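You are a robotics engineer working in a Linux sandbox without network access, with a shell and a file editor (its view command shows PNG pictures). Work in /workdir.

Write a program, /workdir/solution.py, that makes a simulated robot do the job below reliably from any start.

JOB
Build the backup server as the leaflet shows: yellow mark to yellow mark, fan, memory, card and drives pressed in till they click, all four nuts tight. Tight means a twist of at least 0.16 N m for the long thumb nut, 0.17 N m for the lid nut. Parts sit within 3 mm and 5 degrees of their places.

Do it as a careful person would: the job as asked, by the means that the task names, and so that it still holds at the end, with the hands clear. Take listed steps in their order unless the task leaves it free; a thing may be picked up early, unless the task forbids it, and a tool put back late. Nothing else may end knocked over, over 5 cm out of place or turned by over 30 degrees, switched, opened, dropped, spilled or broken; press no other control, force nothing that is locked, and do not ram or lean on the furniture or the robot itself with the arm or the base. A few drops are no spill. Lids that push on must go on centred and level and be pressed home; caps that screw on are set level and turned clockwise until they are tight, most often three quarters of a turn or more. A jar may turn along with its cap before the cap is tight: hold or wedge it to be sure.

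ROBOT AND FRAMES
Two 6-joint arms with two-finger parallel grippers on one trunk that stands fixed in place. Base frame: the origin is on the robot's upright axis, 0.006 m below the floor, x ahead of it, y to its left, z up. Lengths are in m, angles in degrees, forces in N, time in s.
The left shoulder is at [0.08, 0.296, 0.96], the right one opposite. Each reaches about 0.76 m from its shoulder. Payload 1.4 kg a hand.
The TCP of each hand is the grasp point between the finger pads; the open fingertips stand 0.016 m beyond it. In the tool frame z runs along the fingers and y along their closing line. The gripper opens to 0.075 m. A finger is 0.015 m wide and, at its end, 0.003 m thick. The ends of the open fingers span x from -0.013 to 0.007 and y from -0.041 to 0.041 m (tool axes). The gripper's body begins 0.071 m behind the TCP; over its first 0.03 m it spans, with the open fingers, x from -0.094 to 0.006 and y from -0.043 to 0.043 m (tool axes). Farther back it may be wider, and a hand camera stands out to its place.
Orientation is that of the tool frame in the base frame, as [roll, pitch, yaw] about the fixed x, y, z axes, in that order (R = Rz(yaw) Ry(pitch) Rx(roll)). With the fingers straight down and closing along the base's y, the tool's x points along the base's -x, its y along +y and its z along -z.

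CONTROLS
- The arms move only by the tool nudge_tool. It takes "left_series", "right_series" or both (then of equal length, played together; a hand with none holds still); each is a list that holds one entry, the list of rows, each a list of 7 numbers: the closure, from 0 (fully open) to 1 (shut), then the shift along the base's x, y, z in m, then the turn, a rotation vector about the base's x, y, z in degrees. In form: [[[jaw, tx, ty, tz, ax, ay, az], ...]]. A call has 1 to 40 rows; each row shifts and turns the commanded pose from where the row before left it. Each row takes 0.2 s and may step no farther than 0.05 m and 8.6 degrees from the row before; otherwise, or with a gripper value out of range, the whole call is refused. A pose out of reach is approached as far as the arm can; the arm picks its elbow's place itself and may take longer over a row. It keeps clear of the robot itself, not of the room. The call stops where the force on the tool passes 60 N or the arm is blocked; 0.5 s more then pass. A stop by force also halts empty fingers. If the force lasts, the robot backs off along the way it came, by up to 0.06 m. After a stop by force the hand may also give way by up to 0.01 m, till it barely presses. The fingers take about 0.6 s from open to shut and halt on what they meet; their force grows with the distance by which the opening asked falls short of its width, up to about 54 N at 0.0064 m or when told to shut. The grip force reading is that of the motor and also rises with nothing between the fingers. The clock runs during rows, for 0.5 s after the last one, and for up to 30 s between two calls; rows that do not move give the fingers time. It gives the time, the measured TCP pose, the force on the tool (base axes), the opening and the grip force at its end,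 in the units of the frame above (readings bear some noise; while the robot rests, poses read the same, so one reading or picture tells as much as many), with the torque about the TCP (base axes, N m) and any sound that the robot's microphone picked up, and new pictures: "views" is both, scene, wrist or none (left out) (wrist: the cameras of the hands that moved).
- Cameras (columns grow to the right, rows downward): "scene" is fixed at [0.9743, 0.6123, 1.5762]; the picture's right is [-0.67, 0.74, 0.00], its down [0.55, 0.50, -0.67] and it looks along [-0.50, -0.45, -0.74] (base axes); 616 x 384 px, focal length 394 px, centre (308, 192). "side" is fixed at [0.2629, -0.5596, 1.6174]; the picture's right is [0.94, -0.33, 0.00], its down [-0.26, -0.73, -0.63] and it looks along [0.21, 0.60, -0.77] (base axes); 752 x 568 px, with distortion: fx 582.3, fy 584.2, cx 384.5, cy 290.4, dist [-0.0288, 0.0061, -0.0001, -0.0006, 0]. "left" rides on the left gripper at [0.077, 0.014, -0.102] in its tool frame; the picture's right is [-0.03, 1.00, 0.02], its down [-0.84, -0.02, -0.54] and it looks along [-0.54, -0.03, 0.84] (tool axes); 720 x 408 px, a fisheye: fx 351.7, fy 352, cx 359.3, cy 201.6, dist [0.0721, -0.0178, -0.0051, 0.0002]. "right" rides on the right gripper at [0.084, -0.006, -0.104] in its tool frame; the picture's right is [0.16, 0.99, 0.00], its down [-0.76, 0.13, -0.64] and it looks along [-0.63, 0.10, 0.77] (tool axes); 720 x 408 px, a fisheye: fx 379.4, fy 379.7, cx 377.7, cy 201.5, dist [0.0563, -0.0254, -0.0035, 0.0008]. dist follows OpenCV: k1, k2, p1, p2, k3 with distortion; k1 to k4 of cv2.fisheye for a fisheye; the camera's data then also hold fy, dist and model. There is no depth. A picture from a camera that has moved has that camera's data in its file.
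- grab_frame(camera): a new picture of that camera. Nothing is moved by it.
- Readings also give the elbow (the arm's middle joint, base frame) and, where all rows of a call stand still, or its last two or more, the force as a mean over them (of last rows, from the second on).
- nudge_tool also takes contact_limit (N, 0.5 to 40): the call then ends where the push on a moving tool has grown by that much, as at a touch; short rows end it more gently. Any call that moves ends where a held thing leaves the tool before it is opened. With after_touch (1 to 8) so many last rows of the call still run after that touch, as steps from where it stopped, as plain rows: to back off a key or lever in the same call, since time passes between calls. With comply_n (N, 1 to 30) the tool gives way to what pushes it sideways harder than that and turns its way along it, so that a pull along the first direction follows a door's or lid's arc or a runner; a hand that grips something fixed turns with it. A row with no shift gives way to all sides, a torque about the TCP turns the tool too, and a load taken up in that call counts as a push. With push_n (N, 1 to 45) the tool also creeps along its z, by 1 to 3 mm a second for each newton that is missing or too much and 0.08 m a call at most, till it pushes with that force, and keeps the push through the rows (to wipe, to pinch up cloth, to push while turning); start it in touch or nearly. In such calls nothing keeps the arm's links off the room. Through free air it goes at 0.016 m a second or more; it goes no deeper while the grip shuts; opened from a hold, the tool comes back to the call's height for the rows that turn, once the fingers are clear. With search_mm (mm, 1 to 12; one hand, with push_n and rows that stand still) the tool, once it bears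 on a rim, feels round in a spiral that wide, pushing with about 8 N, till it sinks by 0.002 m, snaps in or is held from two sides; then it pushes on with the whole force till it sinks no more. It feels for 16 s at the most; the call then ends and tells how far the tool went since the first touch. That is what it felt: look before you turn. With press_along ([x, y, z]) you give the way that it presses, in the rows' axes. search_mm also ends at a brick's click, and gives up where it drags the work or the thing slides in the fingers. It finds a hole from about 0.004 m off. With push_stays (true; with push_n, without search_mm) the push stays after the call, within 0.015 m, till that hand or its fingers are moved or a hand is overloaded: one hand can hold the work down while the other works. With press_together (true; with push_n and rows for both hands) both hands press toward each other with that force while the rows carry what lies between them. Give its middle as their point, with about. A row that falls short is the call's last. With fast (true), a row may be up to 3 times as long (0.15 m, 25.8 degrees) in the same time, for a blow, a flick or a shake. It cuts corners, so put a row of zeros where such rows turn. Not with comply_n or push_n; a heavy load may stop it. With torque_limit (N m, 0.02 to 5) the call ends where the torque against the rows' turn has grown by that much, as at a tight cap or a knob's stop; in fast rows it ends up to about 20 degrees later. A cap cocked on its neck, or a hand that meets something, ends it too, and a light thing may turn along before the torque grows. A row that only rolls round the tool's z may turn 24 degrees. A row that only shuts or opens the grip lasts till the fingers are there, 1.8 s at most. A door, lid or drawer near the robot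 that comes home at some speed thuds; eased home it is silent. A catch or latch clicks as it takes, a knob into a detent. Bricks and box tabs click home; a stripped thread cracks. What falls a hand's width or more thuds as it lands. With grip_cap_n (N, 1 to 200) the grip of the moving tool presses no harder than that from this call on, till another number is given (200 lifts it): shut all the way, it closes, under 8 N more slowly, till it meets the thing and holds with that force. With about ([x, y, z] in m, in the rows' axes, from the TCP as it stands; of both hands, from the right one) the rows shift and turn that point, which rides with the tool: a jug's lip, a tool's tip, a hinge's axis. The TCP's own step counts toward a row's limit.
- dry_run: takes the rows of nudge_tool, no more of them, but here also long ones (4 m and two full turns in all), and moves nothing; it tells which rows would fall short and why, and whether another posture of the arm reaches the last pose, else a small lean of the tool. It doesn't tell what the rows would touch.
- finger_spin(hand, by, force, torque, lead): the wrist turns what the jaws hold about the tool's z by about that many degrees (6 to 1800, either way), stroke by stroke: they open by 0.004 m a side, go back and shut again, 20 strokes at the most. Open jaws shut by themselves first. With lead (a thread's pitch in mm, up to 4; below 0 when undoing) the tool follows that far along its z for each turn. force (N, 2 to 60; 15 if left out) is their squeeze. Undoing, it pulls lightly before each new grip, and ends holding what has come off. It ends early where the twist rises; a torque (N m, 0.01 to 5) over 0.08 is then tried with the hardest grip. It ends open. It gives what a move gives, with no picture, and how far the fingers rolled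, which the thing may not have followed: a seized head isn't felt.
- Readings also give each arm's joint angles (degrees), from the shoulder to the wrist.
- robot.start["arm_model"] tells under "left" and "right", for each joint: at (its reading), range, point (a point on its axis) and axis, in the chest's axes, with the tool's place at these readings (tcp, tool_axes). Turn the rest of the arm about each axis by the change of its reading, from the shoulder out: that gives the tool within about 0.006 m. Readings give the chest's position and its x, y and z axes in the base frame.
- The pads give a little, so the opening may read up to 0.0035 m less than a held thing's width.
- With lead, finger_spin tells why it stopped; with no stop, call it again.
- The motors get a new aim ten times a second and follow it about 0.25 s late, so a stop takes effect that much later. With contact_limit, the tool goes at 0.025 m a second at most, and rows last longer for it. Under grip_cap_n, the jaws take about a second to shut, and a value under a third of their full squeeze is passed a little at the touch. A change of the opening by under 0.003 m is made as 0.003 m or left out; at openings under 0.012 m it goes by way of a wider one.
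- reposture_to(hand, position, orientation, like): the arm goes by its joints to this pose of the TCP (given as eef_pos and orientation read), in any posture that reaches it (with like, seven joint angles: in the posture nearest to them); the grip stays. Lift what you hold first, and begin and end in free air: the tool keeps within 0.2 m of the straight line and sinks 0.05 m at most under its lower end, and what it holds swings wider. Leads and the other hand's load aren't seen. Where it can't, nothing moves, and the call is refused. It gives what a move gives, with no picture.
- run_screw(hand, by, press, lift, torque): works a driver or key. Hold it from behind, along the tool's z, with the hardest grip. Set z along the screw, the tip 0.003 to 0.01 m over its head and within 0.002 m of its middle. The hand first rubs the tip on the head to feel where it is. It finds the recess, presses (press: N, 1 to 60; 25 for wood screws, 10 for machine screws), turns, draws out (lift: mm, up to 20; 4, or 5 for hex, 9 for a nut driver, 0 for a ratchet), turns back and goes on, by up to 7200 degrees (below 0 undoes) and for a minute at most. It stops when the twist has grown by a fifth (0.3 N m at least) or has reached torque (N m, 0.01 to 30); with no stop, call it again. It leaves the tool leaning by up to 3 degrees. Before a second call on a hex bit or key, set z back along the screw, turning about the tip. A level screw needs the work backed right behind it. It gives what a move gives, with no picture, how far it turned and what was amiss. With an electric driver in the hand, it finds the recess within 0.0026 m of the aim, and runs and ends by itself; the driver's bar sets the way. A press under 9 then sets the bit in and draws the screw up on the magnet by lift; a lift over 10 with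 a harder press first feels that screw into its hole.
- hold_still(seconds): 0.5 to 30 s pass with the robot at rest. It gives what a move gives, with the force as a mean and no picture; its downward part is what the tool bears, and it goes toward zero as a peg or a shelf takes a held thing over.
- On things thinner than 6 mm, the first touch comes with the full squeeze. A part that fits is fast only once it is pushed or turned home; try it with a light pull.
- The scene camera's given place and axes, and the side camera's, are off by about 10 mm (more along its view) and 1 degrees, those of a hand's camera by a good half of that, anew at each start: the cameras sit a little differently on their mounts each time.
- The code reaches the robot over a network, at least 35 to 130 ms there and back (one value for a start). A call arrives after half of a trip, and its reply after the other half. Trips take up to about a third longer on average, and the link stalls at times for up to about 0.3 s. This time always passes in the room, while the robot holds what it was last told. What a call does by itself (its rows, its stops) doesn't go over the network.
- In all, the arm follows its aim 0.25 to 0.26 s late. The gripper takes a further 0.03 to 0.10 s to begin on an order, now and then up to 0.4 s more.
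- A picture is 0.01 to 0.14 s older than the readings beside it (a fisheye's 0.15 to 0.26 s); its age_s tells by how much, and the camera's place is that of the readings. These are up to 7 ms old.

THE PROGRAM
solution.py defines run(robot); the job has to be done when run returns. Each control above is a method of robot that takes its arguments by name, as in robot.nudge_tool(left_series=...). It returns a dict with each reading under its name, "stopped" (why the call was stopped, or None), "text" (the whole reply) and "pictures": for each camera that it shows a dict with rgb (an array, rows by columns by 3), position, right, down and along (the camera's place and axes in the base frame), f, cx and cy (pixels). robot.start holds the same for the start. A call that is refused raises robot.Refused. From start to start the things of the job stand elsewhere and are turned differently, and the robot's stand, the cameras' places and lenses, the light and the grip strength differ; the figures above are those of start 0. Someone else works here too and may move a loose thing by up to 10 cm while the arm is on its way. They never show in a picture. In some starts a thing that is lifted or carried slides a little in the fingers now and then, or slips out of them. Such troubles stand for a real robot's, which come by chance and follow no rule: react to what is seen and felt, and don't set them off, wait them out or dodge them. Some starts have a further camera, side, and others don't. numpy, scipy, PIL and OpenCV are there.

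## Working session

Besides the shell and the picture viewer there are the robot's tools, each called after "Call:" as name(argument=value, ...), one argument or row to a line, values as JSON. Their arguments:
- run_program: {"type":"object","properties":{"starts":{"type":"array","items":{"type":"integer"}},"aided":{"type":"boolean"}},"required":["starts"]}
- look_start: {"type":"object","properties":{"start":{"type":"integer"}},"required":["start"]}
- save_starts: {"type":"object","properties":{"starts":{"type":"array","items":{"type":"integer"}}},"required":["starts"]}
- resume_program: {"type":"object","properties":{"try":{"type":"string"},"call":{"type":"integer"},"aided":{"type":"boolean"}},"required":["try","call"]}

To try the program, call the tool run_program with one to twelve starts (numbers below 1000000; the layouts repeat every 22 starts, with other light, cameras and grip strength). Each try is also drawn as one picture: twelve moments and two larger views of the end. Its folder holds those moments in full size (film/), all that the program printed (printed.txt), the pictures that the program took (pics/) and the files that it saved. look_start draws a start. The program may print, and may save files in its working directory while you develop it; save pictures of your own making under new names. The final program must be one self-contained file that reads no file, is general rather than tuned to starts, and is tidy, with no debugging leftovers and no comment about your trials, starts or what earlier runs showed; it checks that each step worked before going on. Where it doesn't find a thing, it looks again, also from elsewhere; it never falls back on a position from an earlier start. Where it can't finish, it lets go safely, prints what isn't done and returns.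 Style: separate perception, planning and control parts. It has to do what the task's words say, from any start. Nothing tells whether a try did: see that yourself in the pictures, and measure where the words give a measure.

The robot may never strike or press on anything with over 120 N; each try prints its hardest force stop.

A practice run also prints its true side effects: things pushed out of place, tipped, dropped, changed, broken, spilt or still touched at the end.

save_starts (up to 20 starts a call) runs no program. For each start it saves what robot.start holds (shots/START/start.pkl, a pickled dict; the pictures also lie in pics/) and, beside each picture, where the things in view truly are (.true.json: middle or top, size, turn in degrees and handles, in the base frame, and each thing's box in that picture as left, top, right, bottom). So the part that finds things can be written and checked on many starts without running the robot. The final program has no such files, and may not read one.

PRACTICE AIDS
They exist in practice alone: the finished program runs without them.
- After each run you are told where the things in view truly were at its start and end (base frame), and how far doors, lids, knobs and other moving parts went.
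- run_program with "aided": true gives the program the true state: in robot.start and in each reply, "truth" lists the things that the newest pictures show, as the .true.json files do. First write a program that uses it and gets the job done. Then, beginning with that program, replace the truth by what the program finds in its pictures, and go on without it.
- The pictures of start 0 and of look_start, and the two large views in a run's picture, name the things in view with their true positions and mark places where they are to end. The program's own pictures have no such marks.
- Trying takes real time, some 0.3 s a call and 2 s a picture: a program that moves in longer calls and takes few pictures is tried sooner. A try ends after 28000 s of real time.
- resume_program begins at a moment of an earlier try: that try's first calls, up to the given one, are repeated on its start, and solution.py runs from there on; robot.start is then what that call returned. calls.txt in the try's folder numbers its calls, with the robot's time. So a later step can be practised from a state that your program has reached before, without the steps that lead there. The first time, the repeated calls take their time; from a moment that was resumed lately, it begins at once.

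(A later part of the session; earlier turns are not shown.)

```bash
cd /workdir; cat src/b_models.py
```

```text
# =============================================================================
# The things of the job: their shapes in mm at the nominal size, and their seats
# =============================================================================

BLACK, GREEN, YELLOW, GOLD, BRASS, STEEL, WHITE, RED, BLUE, PURPLE, GREY, FINGER, WOOD, TABLE, ROOM = range(15)
PALETTE = np.array([
    (30, 30, 32), (15, 75, 40), (170, 150, 25), (130, 105, 35), (100, 75, 20),
    (130, 130, 135), (165, 165, 160), (115, 15, 10), (15, 35, 90), (70, 45, 130),
    (95, 100, 110), (70, 70, 72), (110, 80, 45), (60, 80, 100), (80, 80, 80)], np.float32)

# A place where two fingers can hold a thing: its middle and the width there (mm), the closing line,
# how far the fingertips may reach past the middle (mm, best first), and how much worse than others it is.
Pinch = namedtuple('Pinch', 'middle width line bites cost', defaults=[0.0])
FACES = np.array([np.eye(4), turn(Y, 90), turn(Y, -90), turn(X, 90), turn(X, -90), turn(X, 180)])


class Kind:
    """A sort of thing: its shape, the turns about z that leave it the same, and where it can be held."""

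    def __init__(self, name, solids, twins=(0,), pinches=(), spacing=2.0):
        self.name = name
        self.model = Model(solids, spacing)
        self.twins = np.array([turn(Z, angle) for angle in twins])
        self.round = len(twins) > 4
        self.pinches = [Pinch(*pinch) for pinch in pinches]

    def apart(self, a, b):
        """The angle between two poses of such a thing, taking its twins as the same."""
        if self.round:
            return angle_between(a[:3, 2], b[:3, 2])
        cosines = (np.einsum('ij,nij->n', a[:3, :3], (b @ self.twins)[:, :3, :3]) - 1) / 2
        return np.degrees(np.arccos(np.clip(cosines.max(), -1, 1)))

    @cached_property
    def ways_to_lie(self):
        """The turns with which it can rest on a level top, every 15 degrees."""
        ways = []
        for face, yaw in pairs(FACES, range(0, 360, 15)):
            *base, height = np.ptp(carry(face, self.model.corners), axis=0)
            way = turn(Z, yaw) @ face
            if (face[2, 2] > 0.9 or height < 4 * min(base)) and all(self.apart(way, known) > 1 for known in ways):
                ways.append(way)
        return ways


def corner_mark(x, y, legs, z):
    return prism([(x, y), (x + legs, y), (x, y + legs)], (z, z + 0.1), YELLOW)


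def frame_solids():
    solids = [box(130, 98, (2, 7), BLACK), box((-114, 54), 75, (7, 11.4), BLACK), box((-114, 54), 75, (11.4, 12), GREEN),
              corner_mark(-56, -36, 14.2, 12), box((-42.35, 2.35), 22.35, (12, 18), BLACK),
              box((-36, -4), 16, (18, 18.1), GOLD), box((-107.1, -98.9), 20.3, (12, 19.1), BLACK)]
    for a in SIDES:
        solids += [box((-42.35, 2.35), (a * 19.3, a * 22.35), (18, 19.5), BLACK),
                   box((-20 + a * 19.3, -20 + a * 22.35), 19.3, (18, 19.5), BLACK),
                   cylinder(-20 + a * 44, 0, 4, (12, 22), STEEL), cylinder(-20 + a * 44, 0, 2.5, (22, 37.2), STEEL),
                   box((-86.8, 46.8), (a * 55.9, a * 64.1), (12, 19.1), BLACK),
                   box((-107, -99), (a * 20.3, a * 27.3), (12, 22.1), BLACK if a > 0 else YELLOW)]
    for a, b in pairs(SIDES, SIDES):
        solids += [cylinder(-20 + a * 56, b * 34, 3.9, (12, 19.9), STEEL),
                   box((-20 + a * 66.8, -20 + a * 73.7), (b * 56, b * 64), (12, 22.1), BLACK if a > 0 else YELLOW),
                   cylinder(a * 120, b * 88, 4.9, (7, 96), BRASS),
                   cylinder(a * 120, b * 88, 2.45, (96, 109.6 if a == b else 103), STEEL)]
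    for x, a in pairs((72, 102), SIDES):
        solids.append(box((x - 8, x + 8), (a * 50.5, a * 54), (7, 42), BLACK))
        solids += [box((x + b * 5.1, x + b * 8), (a * 42.2, a * 50.5), (7, 42), BLACK) for b in SIDES]
    return solids


def sink_solids():
    solids = [box(28, 28, (1, 21), STEEL)]
    for a in SIDES:
        solids += [box((a * 28, a * 53.6), 10.9, (1, 4.2), STEEL), cylinder(a * 44, 0, 3, (4.2, 4.3), BLACK),
                   box((a * 25.5, a * 28), 28, (21, 25), STEEL)]
        solids += [box((a * 15.3, a * 25.5), (b * 25.5, b * 28), (21, 25), STEEL) for b in SIDES]
    return solids


def fan_solids():
    solids = [box(24.9, 24.9, (0, 9), BLACK), cylinder(0, 0, 10.2, (14.7, 14.8), WHITE),
              cylinder(0, 0, 10.2, (9, 14.7), WHITE, plain=True)]
    for a in SIDES:
        solids += [box(24.9, (a * 23.3, a * 24.9), (9, 14.7), BLACK), box((a * 23.3, a * 24.9), 23.3, (9, 14.7), BLACK)]
    return solids


def lid_solids():
    solids = [box(130, 98, (0.9, 4), WHITE), box(45.3, 6.5, (17.8, 30), BLACK)]
    for a in SIDES:
        solids.append(box((a * 34.5, a * 45.3), 5.6, (4, 17.8), BLACK))
        solids += [box((x - 1.75, x + 1.75), (a * 33.2, a * 76.8), (4, 4.1), BLACK, plain=abs(x) < 90) for x in range(-90, 91, 10)]
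    return solids


def parts_board_solids():
    solids = [box(120, 150, (0, 8), WOOD), box((-95, -73), (-117, -95), (8, 16), WOOD, plain=True)]
    racks = (-40, 45, 1.2, 6), (0, 45, 1.2, 6), (40, 12, 1.3, 8), (82, 35, 5.4, 20), (124, 35, 5.4, 20)
    for (y, span, gap, height), a, b in pairs(racks, SIDES, SIDES):
        x = -35 + a * span
        solids.append(box((x - 4, x + 4), (y + b * gap, y + b * (gap + 4.3)), (8, 8 + height), WOOD, plain=True))
    return solids


ANY_TURN = range(0, 360, 20)
FRAME = Kind('server frame', frame_solids(), spacing=2.5,
             pinches=[((a * 120, b * 88, 72), 10, turn(Z, yaw)[:3, 0], [10])
                      for a, b, yaw in pairs(SIDES, SIDES, range(0, 180, 30))])
PARTS_BOARD = Kind('parts board', parts_board_solids(), (0, 180), spacing=4)
LID_BOARD = Kind('lid board', [box(110, 160, (0, 8.3), WOOD)], (0, 180), spacing=4)
PROCESSOR = Kind('processor', [box(18.75, 18.75, (0.8, 2.6), GREEN), box(15, 15, (2.6, 4.3), GREEN),
                               box(15, 15, (4.3, 4.4), WHITE), corner_mark(-15, -15, 12.2, 4.4)],
                 pinches=[((0, 0, 2), 37.5, line, [3]) for line in (X, Y)], spacing=1.5)
SINK = Kind('heat sink', sink_solids(), (0, 180), [((0, 0, 14), 56, Y, [9, 5]), ((0, 0, 16), 56, X, [7], 1),
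                                                   *(((a * 42, 0, 2), 22, Y, [1], 4) for a in SIDES)])
THUMB_NUT = Kind('long thumb nut', [cylinder(0, 0, 7.9, (0, 1.9), RED), cylinder(0, 0, 5.3, (1.9, 29), RED),
                                    cylinder(0, 0, 8.9, (29, 41.7), RED)],
                 ANY_TURN, [((0, 0, 35), 18, Y, [7]), ((0, 0, 13), 10.5, Y, [6], 0.5)], spacing=1.2)
FAN = Kind('processor fan', fan_solids(), (0, 90, 180, 270),
           [((x, 0, 9), 50, Y, [5, 2], abs(x) / 8) for x in (0, -16, 16)], spacing=1.5)
MEMORY = Kind('memory module', [box(66.5, 0.75, (0, 9), GOLD), box((-52, 66.3), 3.15, (9, 33), BLUE),
                                box((-66.3, -52), 3.15, (9, 33), YELLOW)],
              pinches=[((x, 0, 24), 6.5, Y, [11], abs(x) / 30) for x in (0, -48, 48)])
CARD = Kind('network card', [box(0.8, 20, (0, 10.5), GOLD), box(0.8, (-24, 40.1), (10.5, 55.1), GREEN),
                             box(6, (-12, 22), (26.4, 53), BLACK), box(6.9, (-40.1, -24), (16.1, 55), YELLOW)],
            pinches=[((0, 2, 44), 12, X, [11]), ((0, -33, 36), 14, X, [6], 1.5), ((0, -33, 35.5), 39, Z, [4], 2)],
            spacing=1.5)
DRIVE = Kind('backup drive', [box(4.75, 50.2, (0, 70), GREY), box(4.85, 35.2, (27.8, 53.3), WHITE),
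                              box(4.85, 35.2, (53.3, 63.1), PURPLE)],
             (0, 180), [((0, y, 58), 9.5, X, [12, 4], abs(y) / 20) for y in (0, -36, 36)])
LID = Kind('server lid', lid_solids(), (0, 180), [((x, 0, 23), 13, Y, [11], abs(x) / 8) for x in (0, -36, 36)], spacing=4)
LID_NUT = Kind('lid nut', [cylinder(0, 0, 7.3, (0, 5), BRASS), cylinder(0, 0, 11, (5, 16.7), BRASS)],
               ANY_TURN, [((0, 0, 11), 22, Y, [6])], spacing=1.2)

# Where a part belongs in the frame (mm); how far above that it can first touch, and below which height it
# has surely entered; whether it clicks; and, where it goes into a slot, the way from its middle to its end.
Seat = namedtuple('Seat', 'kind place depth entered clicks slot', defaults=[False, (0, 0, 0)])
SEATS = [Seat(PROCESSOR, (-20, 0, 18), 2.5, 5),
         Seat(SINK, (-20, 0, 22.4), 14.5, 10),
         *(Seat(THUMB_NUT, (-20 + a * 44, 0, 26.5), 11, 8.3) for a in SIDES),
         Seat(FAN, (-20, 0, 43.4), 4, 2.8, True),
         *(Seat(MEMORY, (-20, a * 60, 12), 10, 6, True, (66.5, 0, 0)) for a in SIDES),
         Seat(CARD, (-103, 0, 12), 10, 6, True, (0, 20, 0)),
         *(Seat(DRIVE, (x, 0, 12), 30, 24, True, (0, 50, 0)) for x in (72, 102)),
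         Seat(LID, (0, 0, 96), 13, 3),
         *(Seat(LID_NUT, (a * 120, a * 88, 100), 9.6, 7.5) for a in SIDES)]


@lru_cache(maxsize=None)
def hand_model(side, opening):
    """The gripper in the tool's axes, at an opening in mm; the fingers alone show edges."""
    blade = [(5.9, -0.15, 16), (-4.7, -0.15, 16), (5.9, 2.75, 16), (-18.5, 0.35, 3.7),
             (-66.7, 2.8, -55.5), (7.7, 2.8, -55), (7.7, 14.1, -55)]
    rib = [(7.4, 1.7, -15.1), (7.4, 7.75, -15.1), (7.7, 23.5, -53.8), (7.8, 23.5, -61.7),
           (7.8, 3.6, -61.7), (-28.7, 3.6, -61.9), (-28.7, 23.5, -61.9)]
    solids = [Solid([(x, a * (y + opening / 2), z) for x, y, z in corners], FINGER)
              for corners, a in pairs((blade, rib), SIDES)]
    rack = (side * (opening / 2 - 35), side * (opening / 2 + 23))
    return Model(solids + [box((-14, 8), rack, (-80, -62), FINGER, plain=True),
                           box((-94, 7), 43, (-101, -70), FINGER, plain=True),
                           box((-79, -9), 35, (-270, -101), FINGER, plain=True)])
```

```bash
cd /workdir; cat src/c_view.py src/d_belief.py
```

```text
# =============================================================================
# Perception: pictures, and models fitted to their edges
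# =============================================================================

# Brightness, red against green and yellow against blue, from red, green and blue.
OPPONENT = np.array([(0.577, 0.577, 0.577), (1.4, -1.4, 0), (0.8, 0.8, -1.6)], np.float32)
FICKLE = np.isin(np.arange(len(PALETTE)), (STEEL, FINGER, ROOM))

Body = namedtuple('Body', 'model pose scale')
Outline = namedtuple('Outline', 'points lines pixels across colours share')
Fit = namedtuple('Fit', 'pose information score share count')


class View:
    """One picture of a hand camera, with its fisheye lens. Bodies are given in the camera's axes."""

    def __init__(self, picture):
        self.rgb = picture['rgb']
        self.size = np.array(self.rgb.shape[1::-1])
        self.focal = np.array([picture['f'], picture.get('fy', picture['f'])])
        self.centre = np.array([picture['cx'], picture['cy']]) - 0.5
        self.angles = np.linspace(0, 1.45, 200)
        terms = sum(k * self.angles ** (2 * n + 2) for n, k in enumerate(picture['dist'][:4]))
        self.radii = np.maximum.accumulate(self.angles * (1 + terms))

    @cached_property
    def image(self):
        return cv2.transform(cv2.GaussianBlur(self.rgb.astype(np.float32), (0, 0), 0.7), OPPONENT)

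    def project(self, points):
        off = norm(points[..., :2]) + 1e-12
        radius = np.interp(np.arctan2(off, points[..., 2]), self.angles, self.radii)
        return self.centre + self.focal * points[..., :2] * (radius / off)[..., None]

    def rays(self, pixels):
        flat = (pixels - self.centre) / self.focal
        radius = norm(flat) + 1e-12
        angle = np.interp(radius, self.radii, self.angles)
        return np.concatenate([flat * (np.sin(angle) / radius)[..., None], np.cos(angle)[..., None]], -1)

    def inside(self, pixels, margin=2):
        framed = ((pixels > margin) & (pixels < self.size - 1 - margin)).all(-1)
        return framed & (norm(pixels - self.centre) < 355 - margin)

    def flow(self, points, origin):
        """How the points' pixels move (2 x 6 each) with a step about the origin."""
        slopes = (self.project(points[:, None] + 1e-5 * np.eye(3)) - self.project(points)[:, None]) / 1e-5
        return slopes.swapaxes(1, 2) @ lever(points - origin)

    def grid(self, stride):
        columns, rows = np.meshgrid(*(np.arange(stride / 2 - 0.5, n, stride) for n in self.size))
        return np.stack([columns, rows], -1)

    def covered(self, bodies, stride=6):
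        """A mask of the pixels that show the bodies or lie right beside them."""
        grid = self.grid(stride)
        hit = np.isfinite(cast(bodies, self.rays(grid.reshape(-1, 2)))[0]).reshape(grid.shape[:2])
        return cv2.resize(hit.astype(np.float32), tuple(self.size)) > 0.1


def sample(image, pixels, outside=None):
    """The image's values at pixels (rows by columns by 2), interpolated."""
    border = dict(borderMode=cv2.BORDER_REPLICATE) if outside is None else dict(borderValue=(outside,) * 4)
    return cv2.remap(image, pixels.astype(np.float32, copy=False), None, cv2.INTER_LINEAR, **border)


def cast(bodies, rays):
    """Depth, colour, body and solid that each ray from the origin meets first."""
    depth, colour = np.full(len(rays), np.inf), np.full(len(rays), ROOM)
    owner, solid = np.full(len(rays), -1), np.zeros(len(rays), int)
    for index, (model, pose, scale) in enumerate(bodies):
        middle = carry(pose, model.middle * scale)
        near = np.flatnonzero(middle @ middle - np.maximum(rays @ middle, 0) ** 2 < (model.radius * scale) ** 2)
        if len(near):
            reach, which = model.cast(-pose[:3, 3] @ pose[:3, :3] / scale, rays[near] @ pose[:3, :3])
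            first = reach * scale < depth[near]
            near, which = near[first], which[first]
            depth[near], colour[near], owner[near], solid[near] = reach[first] * scale, model.colours[which], index, which
    return depth, colour, owner, solid


def outline(view, body, others, most, offsets, margin=4, creases=False):
    """Points on the body's visible edges, and the colours that belong at these pixel offsets across them."""
    model, pose, scale = body
    eye = -pose[:3, 3] @ pose[:3, :3] / scale
    facing = np.einsum('nfk,nk->nf', model.normals, eye - model.points) > 0
    sharp = creases & (np.einsum('nk,nk->n', model.normals[:, 0], model.normals[:, 1]) < 0.5)
    chosen = np.flatnonzero(facing.any(1) & (sharp | ~facing.all(1)))
    inside = view.inside(view.project(carry(pose, model.points[chosen] * scale)), margin)
    chosen = chosen[inside][:most]
    points = carry(pose, model.points[chosen] * scale)
    pixels = view.project(points)
    across = unit(view.project(points + 1e-4 * model.tangents[chosen] @ pose[:3, :3].T) - pixels)[:, ::-1] * (1, -1)
    out = view.project(points + 1e-4 * model.normals[chosen].sum(1) @ pose[:3, :3].T) - pixels
    across *= np.where((across * out).sum(1) < 0, -1, 1)[:, None]
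    steps = np.outer(offsets, (-1, 1))
    rays = view.rays(pixels + steps[:, :, None, None] * across)
    depth, colour, owner, solid = (a.reshape(rays.shape[:3]) for a in cast([body] + others, rays.reshape(-1, 3)))
    own = ((owner[0] == 0) & (solid[0] == model.owners[chosen])).any(0)
    hidden = (depth[0] < norm(points) - 8 * MM) & ((owner[0] != 0) | (solid[0] != model.owners[chosen]))
    folded = creases & (facing[chosen].all(1) | (abs(np.minimum(depth[0, 0], 9) - depth[0, 1]) > 8 * MM))
    shown = own & ~hidden.any(0) & (folded | (colour[0, 0] != colour[0, 1]))
    share = inside.mean() * (1 - (hidden & (owner[0] != 0)).any(0).sum() / max(len(chosen), 1))
    chosen = chosen[shown]
    return Outline(model.points[chosen] * scale, model.lines[chosen], pixels[shown], across[shown], colour[:, :, shown], share)


def expected_change(colours):
    """The direction in which the colour changes across edges, and where it can't be told."""
    change = (PALETTE[colours[1]] - PALETTE[colours[0]]) @ OPPONENT.T
    return unit(change), FICKLE[colours].any(0) | (norm(change) < 45)


def likeness(image, pixels, reach, colours):
    """How much the image looks like the expected edges (0 to 1), for each row of trial pixels."""
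    change = sample(image, pixels + reach, np.nan) - sample(image, pixels - reach, np.nan)
    direction, unknown = expected_change(colours)
    size = np.sqrt(np.einsum('tnk,tnk->tn', change, change))
    along = np.where(unknown, 0.85 * size, np.einsum('tnk,nk->tn', change, direction))
    agreement = np.nan_to_num(np.maximum(along / (size + 8), 0), nan=0.5)
    return np.square(agreement) @ balance(colours)


def balance(colours):
    """Weights for edge points, summing to 1, that let the rarer pairs of colours count for more."""
    pair = colours.min(0) * len(PALETTE) + colours.max(0)
    weights = (colours[0] != colours[1]) / np.sqrt(np.bincount(pair)[pair] + 0.05 * len(pair))
    return (weights / (weights.sum() + 1e-9)).astype(np.float32)


def rough_fit(view, body, others, hand, covariance):
    """The pose, within its doubt, at which the body's edges look best, found by narrowing random trials."""
    offsets = (1.5, 2.5, 4, 6.5, 10)
    edges = outline(view, body, others, 260, offsets, margin=-25)
    if len(edges.pixels) < 12:
        return body.pose
    root = np.linalg.cholesky(covariance)
    flow = view.flow(carry(body.pose, edges.points), body.pose[:3, 3]).reshape(-1, 6) @ root
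    spreads, modes = np.linalg.svd(flow / np.sqrt(len(edges.pixels)), full_matrices=False)[1:]
    if spreads[0] < 1.5:
        return body.pose
    flow = (modes @ flow.T).astype(np.float32)
    random = np.random.default_rng(0)
    best = np.zeros((1, 6))
    first = np.searchsorted(offsets[:-1], min(spreads[0] / 2, edges.pixels.std(0).max() / 2))
    for level in [*range(first, -1, -1), 0]:
        scatter = np.minimum(1.0, offsets[level] / spreads) if len(best) > 1 else 1.3
        count = int(np.clip(np.prod(1 + spreads / offsets[level]) * 25, 200, 3000)) if len(best) == 1 else 300
        trials = np.vstack([best, np.resize(best, (count, 6)) + scatter * random.standard_normal((count, 6))])
        pixels = edges.pixels.astype(np.float32) + (trials.astype(np.float32) @ flow).reshape(len(trials), -1, 2)
        reach = (offsets[level] * edges.across).astype(np.float32)
        scores = likeness(hand, pixels, reach, edges.colours[level]) - 0.002 * np.square(trials).sum(1)
        best = trials[np.argsort(-scores)[:15]]
    return stepped(body.pose, root @ (best[0] @ modes))


def nearest_edges(view, edges, reach):
    """For each outline point the offset (px) of the likeliest edge across it, and whether there is one."""
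    steps = np.arange(-reach - 2, reach + 3.0)
    lines = edges.pixels[:, None] + edges.across[:, None] * steps[:, None]
    along = 1.5 * edges.across[:, None, ::-1] * (1, -1)
    profiles = sum(sample(view.image, lines + k * along) for k in (-1, 0, 1)) / 3
    slopes = (profiles[:, 2:] - profiles[:, :-2]) / 2
    direction, unknown = expected_change(edges.colours[0])
    size = norm(slopes)
    before, here, after = size[:, :-2], size[:, 1:-1], size[:, 2:]
    fitting = unknown[:, None] | (np.einsum('nsk,nk->ns', slopes[:, 1:-1], direction) > 0.3 * here)
    merit = ((here >= after) & (here > before) & (here > 2.5) & fitting) * np.sqrt(here)
    best = np.arange(len(size)), (merit * np.exp(-np.square(steps[2:-2] / reach))).argmax(1)
    fraction = 0.5 * (before - after)[best] / ((before + after - 2 * here)[best] - 1e-9)
    lighter = slopes[:, 1:-1, 0][best] / (here[best] + 1e-9)
    return steps[2:-2][best[1]] + np.clip(fraction, -0.5, 0.5), merit[best] > 0, lighter


def fine_fit(view, body, others, expected, covariance):
    """Draws the body onto the nearest edges.

    Further unknowns take up the glow of light into dark, and how far the edges, all together and each
    by itself, lie from where the model has them.
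    """
    pose = body.pose
    slack = 0.3 * MM * view.focal[0] / norm(carry(pose, body.model.middle))
    for reach in 4 + int(slack), 2 + int(slack):
        edges = outline(view, body._replace(pose=pose), others, 700, (1.2, 2.5), creases=True)
        clean = (edges.colours[0] == edges.colours[1]).all(0)
        if clean.sum() < 12:
            return Fit(pose, np.zeros((6, 6)), 0.0, 0.0, 0)
        edges = Outline(*(a[clean] for a in edges[:4]), edges.colours[:, :, clean], edges.share)
        offsets, found, lighter = nearest_edges(view, edges, reach)
        slopes = np.einsum('nk,nkj->nj', edges.across, view.flow(carry(pose, edges.points), pose[:3, 3]))
        lines = edges.lines[:, None] == np.unique(edges.lines)
        slopes = np.c_[slopes, 0.25 * lighter, np.full(len(found), slack), lines * np.hypot(slack, 0.15)]
        prior, so_far, step = np.eye(slopes.shape[1]), np.zeros(slopes.shape[1]), np.zeros(slopes.shape[1])
        prior[:6, :6], so_far[:6] = inverse(covariance), step_between(expected, pose)
        for tolerance in np.geomspace(reach * 0.6, np.hypot(0.8, slack), 6):
            misses = offsets - slopes[:, :8] @ step[:8]
            weights = found / np.square(1 + np.square(misses / tolerance)) / 0.7 ** 2
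            information = slopes.T @ (slopes * weights[:, None]) + prior
            step = np.linalg.solve(information, slopes.T @ (weights * offsets) - prior @ so_far)
        pose = stepped(pose, step)
    information = inverse(inverse(information)[:6, :6]) - prior[:6, :6]
    score = (found & (abs(offsets - slopes[:, :8] @ step[:8]) < np.hypot(1.0, slack))) @ balance(edges.colours[0])
    return Fit(pose, information, float(score), edges.share, int((np.diff(edges.colours[0], axis=0) != 0).sum()))


# =============================================================================
# Perception: what is believed of the arms and the things, and how surely
# =============================================================================

class Belief:
    """An extended Kalman filter over unknowns that each take up their share of a step."""

    def __init__(self):
        self.covariance = np.zeros((0, 0))
        self.unknowns = []

    def __len__(self):
        return len(self.covariance)

    def add(self, unknown, covariance):
        slots = slice(len(self), len(self) + len(covariance))
        self.covariance = np.pad(self.covariance, (0, len(covariance)))
        self.covariance[slots, slots] = covariance
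        self.unknowns.append(unknown)
        return slots

    def move(self, step):
        for unknown in self.unknowns:
            unknown.move(step[unknown.slots])

    def doubt(self, slopes):
        return slopes @ self.covariance @ slopes.T

    def fuse(self, measure, information, rounds=1):
        """Takes in a measurement; `measure()` gives what is unexplained of it, and its slopes."""
        done = np.zeros(len(self))
        for _ in range(rounds):
            miss, slopes = measure()
            trust = information @ inverse(np.eye(len(miss)) + self.doubt(slopes) @ information)
            gain = self.covariance @ slopes.T @ trust
            step = gain @ (miss + slopes @ done)
            self.move(step - done)
            done = step
        self.covariance -= gain @ (slopes @ self.covariance)
        self.covariance = (self.covariance + self.covariance.T) / 2

    @contextmanager
    def on_trial(self):
        """Forgets afterwards what is learnt meanwhile."""
        covariance, states = self.covariance.copy(), [dict(vars(unknown)) for unknown in self.unknowns]
        yield
        self.covariance = covariance
        for unknown, state in zip(self.unknowns, states):
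            vars(unknown).update(state)

    def restate(self, slots, slopes, covariance):
        """Makes the error in these slots the given mix of all errors, plus a new one."""
        self.covariance[slots] = slopes @ self.covariance
        self.covariance[:, slots] = self.covariance @ slopes.T
        self.covariance[slots, slots] += covariance


class Numbers:
    """Plain unknown numbers."""

    def __init__(self, belief, values, deviations):
        self.values = np.array(values, float)
        self.slots = belief.add(self, np.diag(np.square(deviations)))

    def move(self, step):
        self.values = self.values + step


class Node:
    """An unknown pose that rides on its parent."""

    def __init__(self, belief, parent, local, covariance):
        self.belief, self.parent, self.local = belief, parent, local
        self.slots = belief.add(self, covariance)

    def move(self, step):
        self.local = stepped(self.local, step)

    @property
    def base(self):
        return self.parent.pose if self.parent else np.eye(4)

    @property
    def pose(self):
        return self.base @ self.local

    def slopes(self, point):
        """How a point riding on this node shifts and turns (base axes) with each unknown."""
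        slopes = self.parent.slopes(point) if self.parent else np.zeros((6, len(self.belief)))
        slopes[:, self.slots] = np.vstack([lever(point - self.pose[:3, 3]), np.eye(6)[3:]]) @ step_axes(self.base)
        return slopes

    def ride_on(self, parent, covariance):
        """Goes over to another parent where it is, give or take the covariance (that parent's axes)."""
        pose = self.pose
        slopes = step_axes(parent.pose).T @ (self.slopes(pose[:3, 3]) - parent.slopes(pose[:3, 3]))
        self.belief.restate(self.slots, slopes, covariance)
        self.parent, self.local = parent, inverse(parent.pose) @ pose

    def put(self, parent, pose, covariance):
        """Forgets what was known, and starts from this pose."""
        self.belief.restate(self.slots, np.zeros((6, len(self.belief))), covariance)
        self.parent, self.local = parent, inverse(parent.pose) @ pose

    def loosen(self, covariance):
        self.belief.covariance[self.slots, self.slots] += covariance


UPPER_ARM, FOREARM, WRIST = 0.264, float(np.hypot(0.245, 0.06)), 0.074
LINKS = (shift(), Z), (shift(0.02), Y), (shift(z=UPPER_ARM), Y), (shift(z=FOREARM), Y), (shift(z=WRIST), X), (shift(), Z)
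FLANGE_TO_TOOL = np.array([0.044, 0, 0.1662])
JOINT_LOW = np.array([-100, -60, 8, -74, -88, -117.5])
JOINT_HIGH = np.array([100, 115, 150, 101.5, 88, 117.5])


class Linkage:
    """An arm's joints: the angles that the motors read, and by how much the true ones differ."""

    def __init__(self, belief, side):
        self.belief = belief
        self.root = np.array([0.06, 0.3 * side, 0.9599])
        self.offsets = Numbers(belief, np.zeros(6), [1.2, 1.5, 1.5, 2.5, 2.5, 2.5])
        self.sag = Numbers(belief, np.zeros(6), [0, 1.5, 1.5, 2, 2, 2])
        self.read(np.zeros(6))

    def read(self, angles):
        self.angles = angles
        self.levers = self.weight_levers(angles)
        self.known = None, None

    def forward(self, angles):
        """The tool's pose at these angles (or at each row of them), and each joint's place and axis."""
        pose, joints = shift(*self.root), []
        for (link, axis), angle in zip(LINKS, angles.T):
            pose = pose @ link @ turn(axis, angle)
            joints.append((pose[..., :3, 3], pose[..., :3, :3] @ axis))
        return pose @ shift(*FLANGE_TO_TOOL), np.array(joints)

    def backward(self, poses):
        """The angles for a pose, or for each of many; the elbow's goes below 0 where it is out of reach."""
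        axes = poses[..., :3, :3]
        x, y, z = np.moveaxis(poses[..., :3, 3] - axes @ FLANGE_TO_TOOL - self.root, -1, 0)
        swing = np.arctan2(y, x)
        outward = np.cos(swing) * axes[..., 0, 2] + np.sin(swing) * axes[..., 1, 2]
        sideways = np.cos(swing)[..., None] * axes[..., 1, :] - np.sin(swing)[..., None] * axes[..., 0, :]
        pitch = np.arctan2(outward, axes[..., 2, 2]) % (2 * np.pi)
        out, up = np.hypot(x, y) - 0.02 - WRIST * np.sin(pitch), z - WRIST * np.cos(pitch)
        cosine = (out ** 2 + up ** 2 - UPPER_ARM ** 2 - FOREARM ** 2) / (2 * UPPER_ARM * FOREARM)
        elbow = np.arccos(np.clip(cosine, -1, 1))
        shoulder = np.arctan2(out, up) - np.arctan2(FOREARM * np.sin(elbow), UPPER_ARM + FOREARM * np.cos(elbow))
        return np.degrees(np.stack([swing, shoulder, elbow - np.maximum(cosine - 1, 0), pitch - shoulder - elbow,
                                    -np.arcsin(np.clip(sideways[..., 2], -1, 1)),
                                    np.arctan2(sideways[..., 0], sideways[..., 1])], -1))

    @staticmethod
    def weight_levers(angles):
        """The lever (m) of the hand's weight about each joint, less its usual one."""
        _, shoulder, elbow, wrist, lean, roll = np.moveaxis(np.radians(angles), -1, 0)
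        hand = (WRIST + 0.08 * np.cos(lean)) * np.sin(shoulder + elbow + wrist)
        forearm = FOREARM * np.sin(shoulder + elbow) + 0.6 * hand
        whole = UPPER_ARM * np.sin(shoulder) + 0.7 * forearm
        return np.stack([0 * roll, whole - 0.35, forearm - 0.25, hand, -0.08 * np.sin(lean), 0 * roll], -1)

    def angles_for(self, poses):
        """The readings at which the tool truly has these poses."""
        angles = self.backward(poses) - self.offsets.values
        return angles - self.sag.values * self.weight_levers(angles)

    def pose_at(self, angles):
        return self.forward(angles + self.offsets.values + self.sag.values * self.weight_levers(angles))[0]

    def chain(self):
        angles = self.angles + self.offsets.values + self.sag.values * self.levers
        if not np.array_equal(angles, self.known[0]):
            self.known = angles, self.forward(angles)
        return self.known[1]

    @property
    def pose(self):
        return self.chain()[0]

    def twists(self, point):
        """How a point riding on the tool shifts and turns for a degree of each joint."""
        places, axes = self.chain()[1].swapaxes(0, 1)
        return np.radians(np.c_[np.cross(axes, point - places), axes].T)

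    def slopes(self, point):
        slopes = np.zeros((6, len(self.belief)))
        slopes[:, self.offsets.slots] = self.twists(point)
        slopes[:, self.sag.slots] = slopes[:, self.offsets.slots] * self.levers
        return slopes


def read_pose(reply, name):
    roll, pitch, yaw = reply[name + '_orientation']
    return shift(*reply[name + '_eef_pos']) @ turn(Z, yaw) @ turn(Y, pitch) @ turn(X, roll)


class Arm:
    """One arm: its linkage, the tool with its play, and the camera on it."""

    PLAY = np.array([0.16, 0.07, 0.07, 0.12, 0.14, 0.14])

    def __init__(self, belief, name, start):
        self.belief, self.name = belief, name
        self.side = 1 if name == 'left' else -1
        self.linkage = Linkage(belief, self.side)
        self.tool = Node(belief, self.linkage, np.eye(4), doubt(0, 0))
        picture, camera = start['pictures'][name], np.eye(4)
        u, _, v = np.linalg.svd(np.array([picture['right'], picture['down'], picture['along']]).T)
        camera[:3, :3], camera[:3, 3] = u @ v, picture['position']
        mount = inverse(read_pose(start, name)) @ camera
        self.camera = Node(belief, self.tool, mount, step_axes(mount) @ doubt((4, 4, 8), 0.5) @ step_axes(mount).T)
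        self.reading, self.load = np.eye(4), None
        self.read(start)

    def read(self, reply):
        """Takes new readings. The farther the arm has gone, the less is left known of its play."""
        reading = read_pose(reply, self.name)
        step = step_between(self.reading, reading)
        self.reading, self.opening = reading, reply[self.name + '_grip_width']
        self.force, self.torque = np.array(reply[self.name + '_ft_force']), np.array(reply[self.name + '_wrist_torque'])
        self.linkage.read(self.linkage.backward(reading))
        travel = norm(step[:3]) + 0.15 * norm(step[3:])
        kept = np.exp(-travel / 0.06)
        twists = step_axes(self.linkage.pose).T @ self.linkage.twists(reading[:3, 3]) * self.PLAY
        fresh = (1 - kept ** 2) * (twists @ twists.T + doubt(0.4, 0)) + min(1, travel / MM) * doubt(0.25, 0.1)
        self.belief.restate(self.tool.slots, kept * np.eye(len(self.belief))[self.tool.slots], fresh)
        self.tool.local = stepped(np.eye(4), kept * step_between(np.eye(4), self.tool.local))

    def body(self):
        return Body(hand_model(self.side, round(self.opening / MM)), self.tool.pose, 1.0)


class Thing(Node):
    """A thing on the table, in a hand or in the server."""

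    def __init__(self, belief, kind, size):
        super().__init__(belief, None, np.eye(4), doubt(0, 0))
        self.kind, self.size = kind, size

    @property
    def found(self):
        return self.parent is not None

    @property
    def scale(self):
        return self.size.values[0]

    @property
    def middle(self):
        return carry(self.pose, self.kind.model.middle * self.scale)

    def body(self):
        return Body(self.kind.model, self.pose, self.scale)
```

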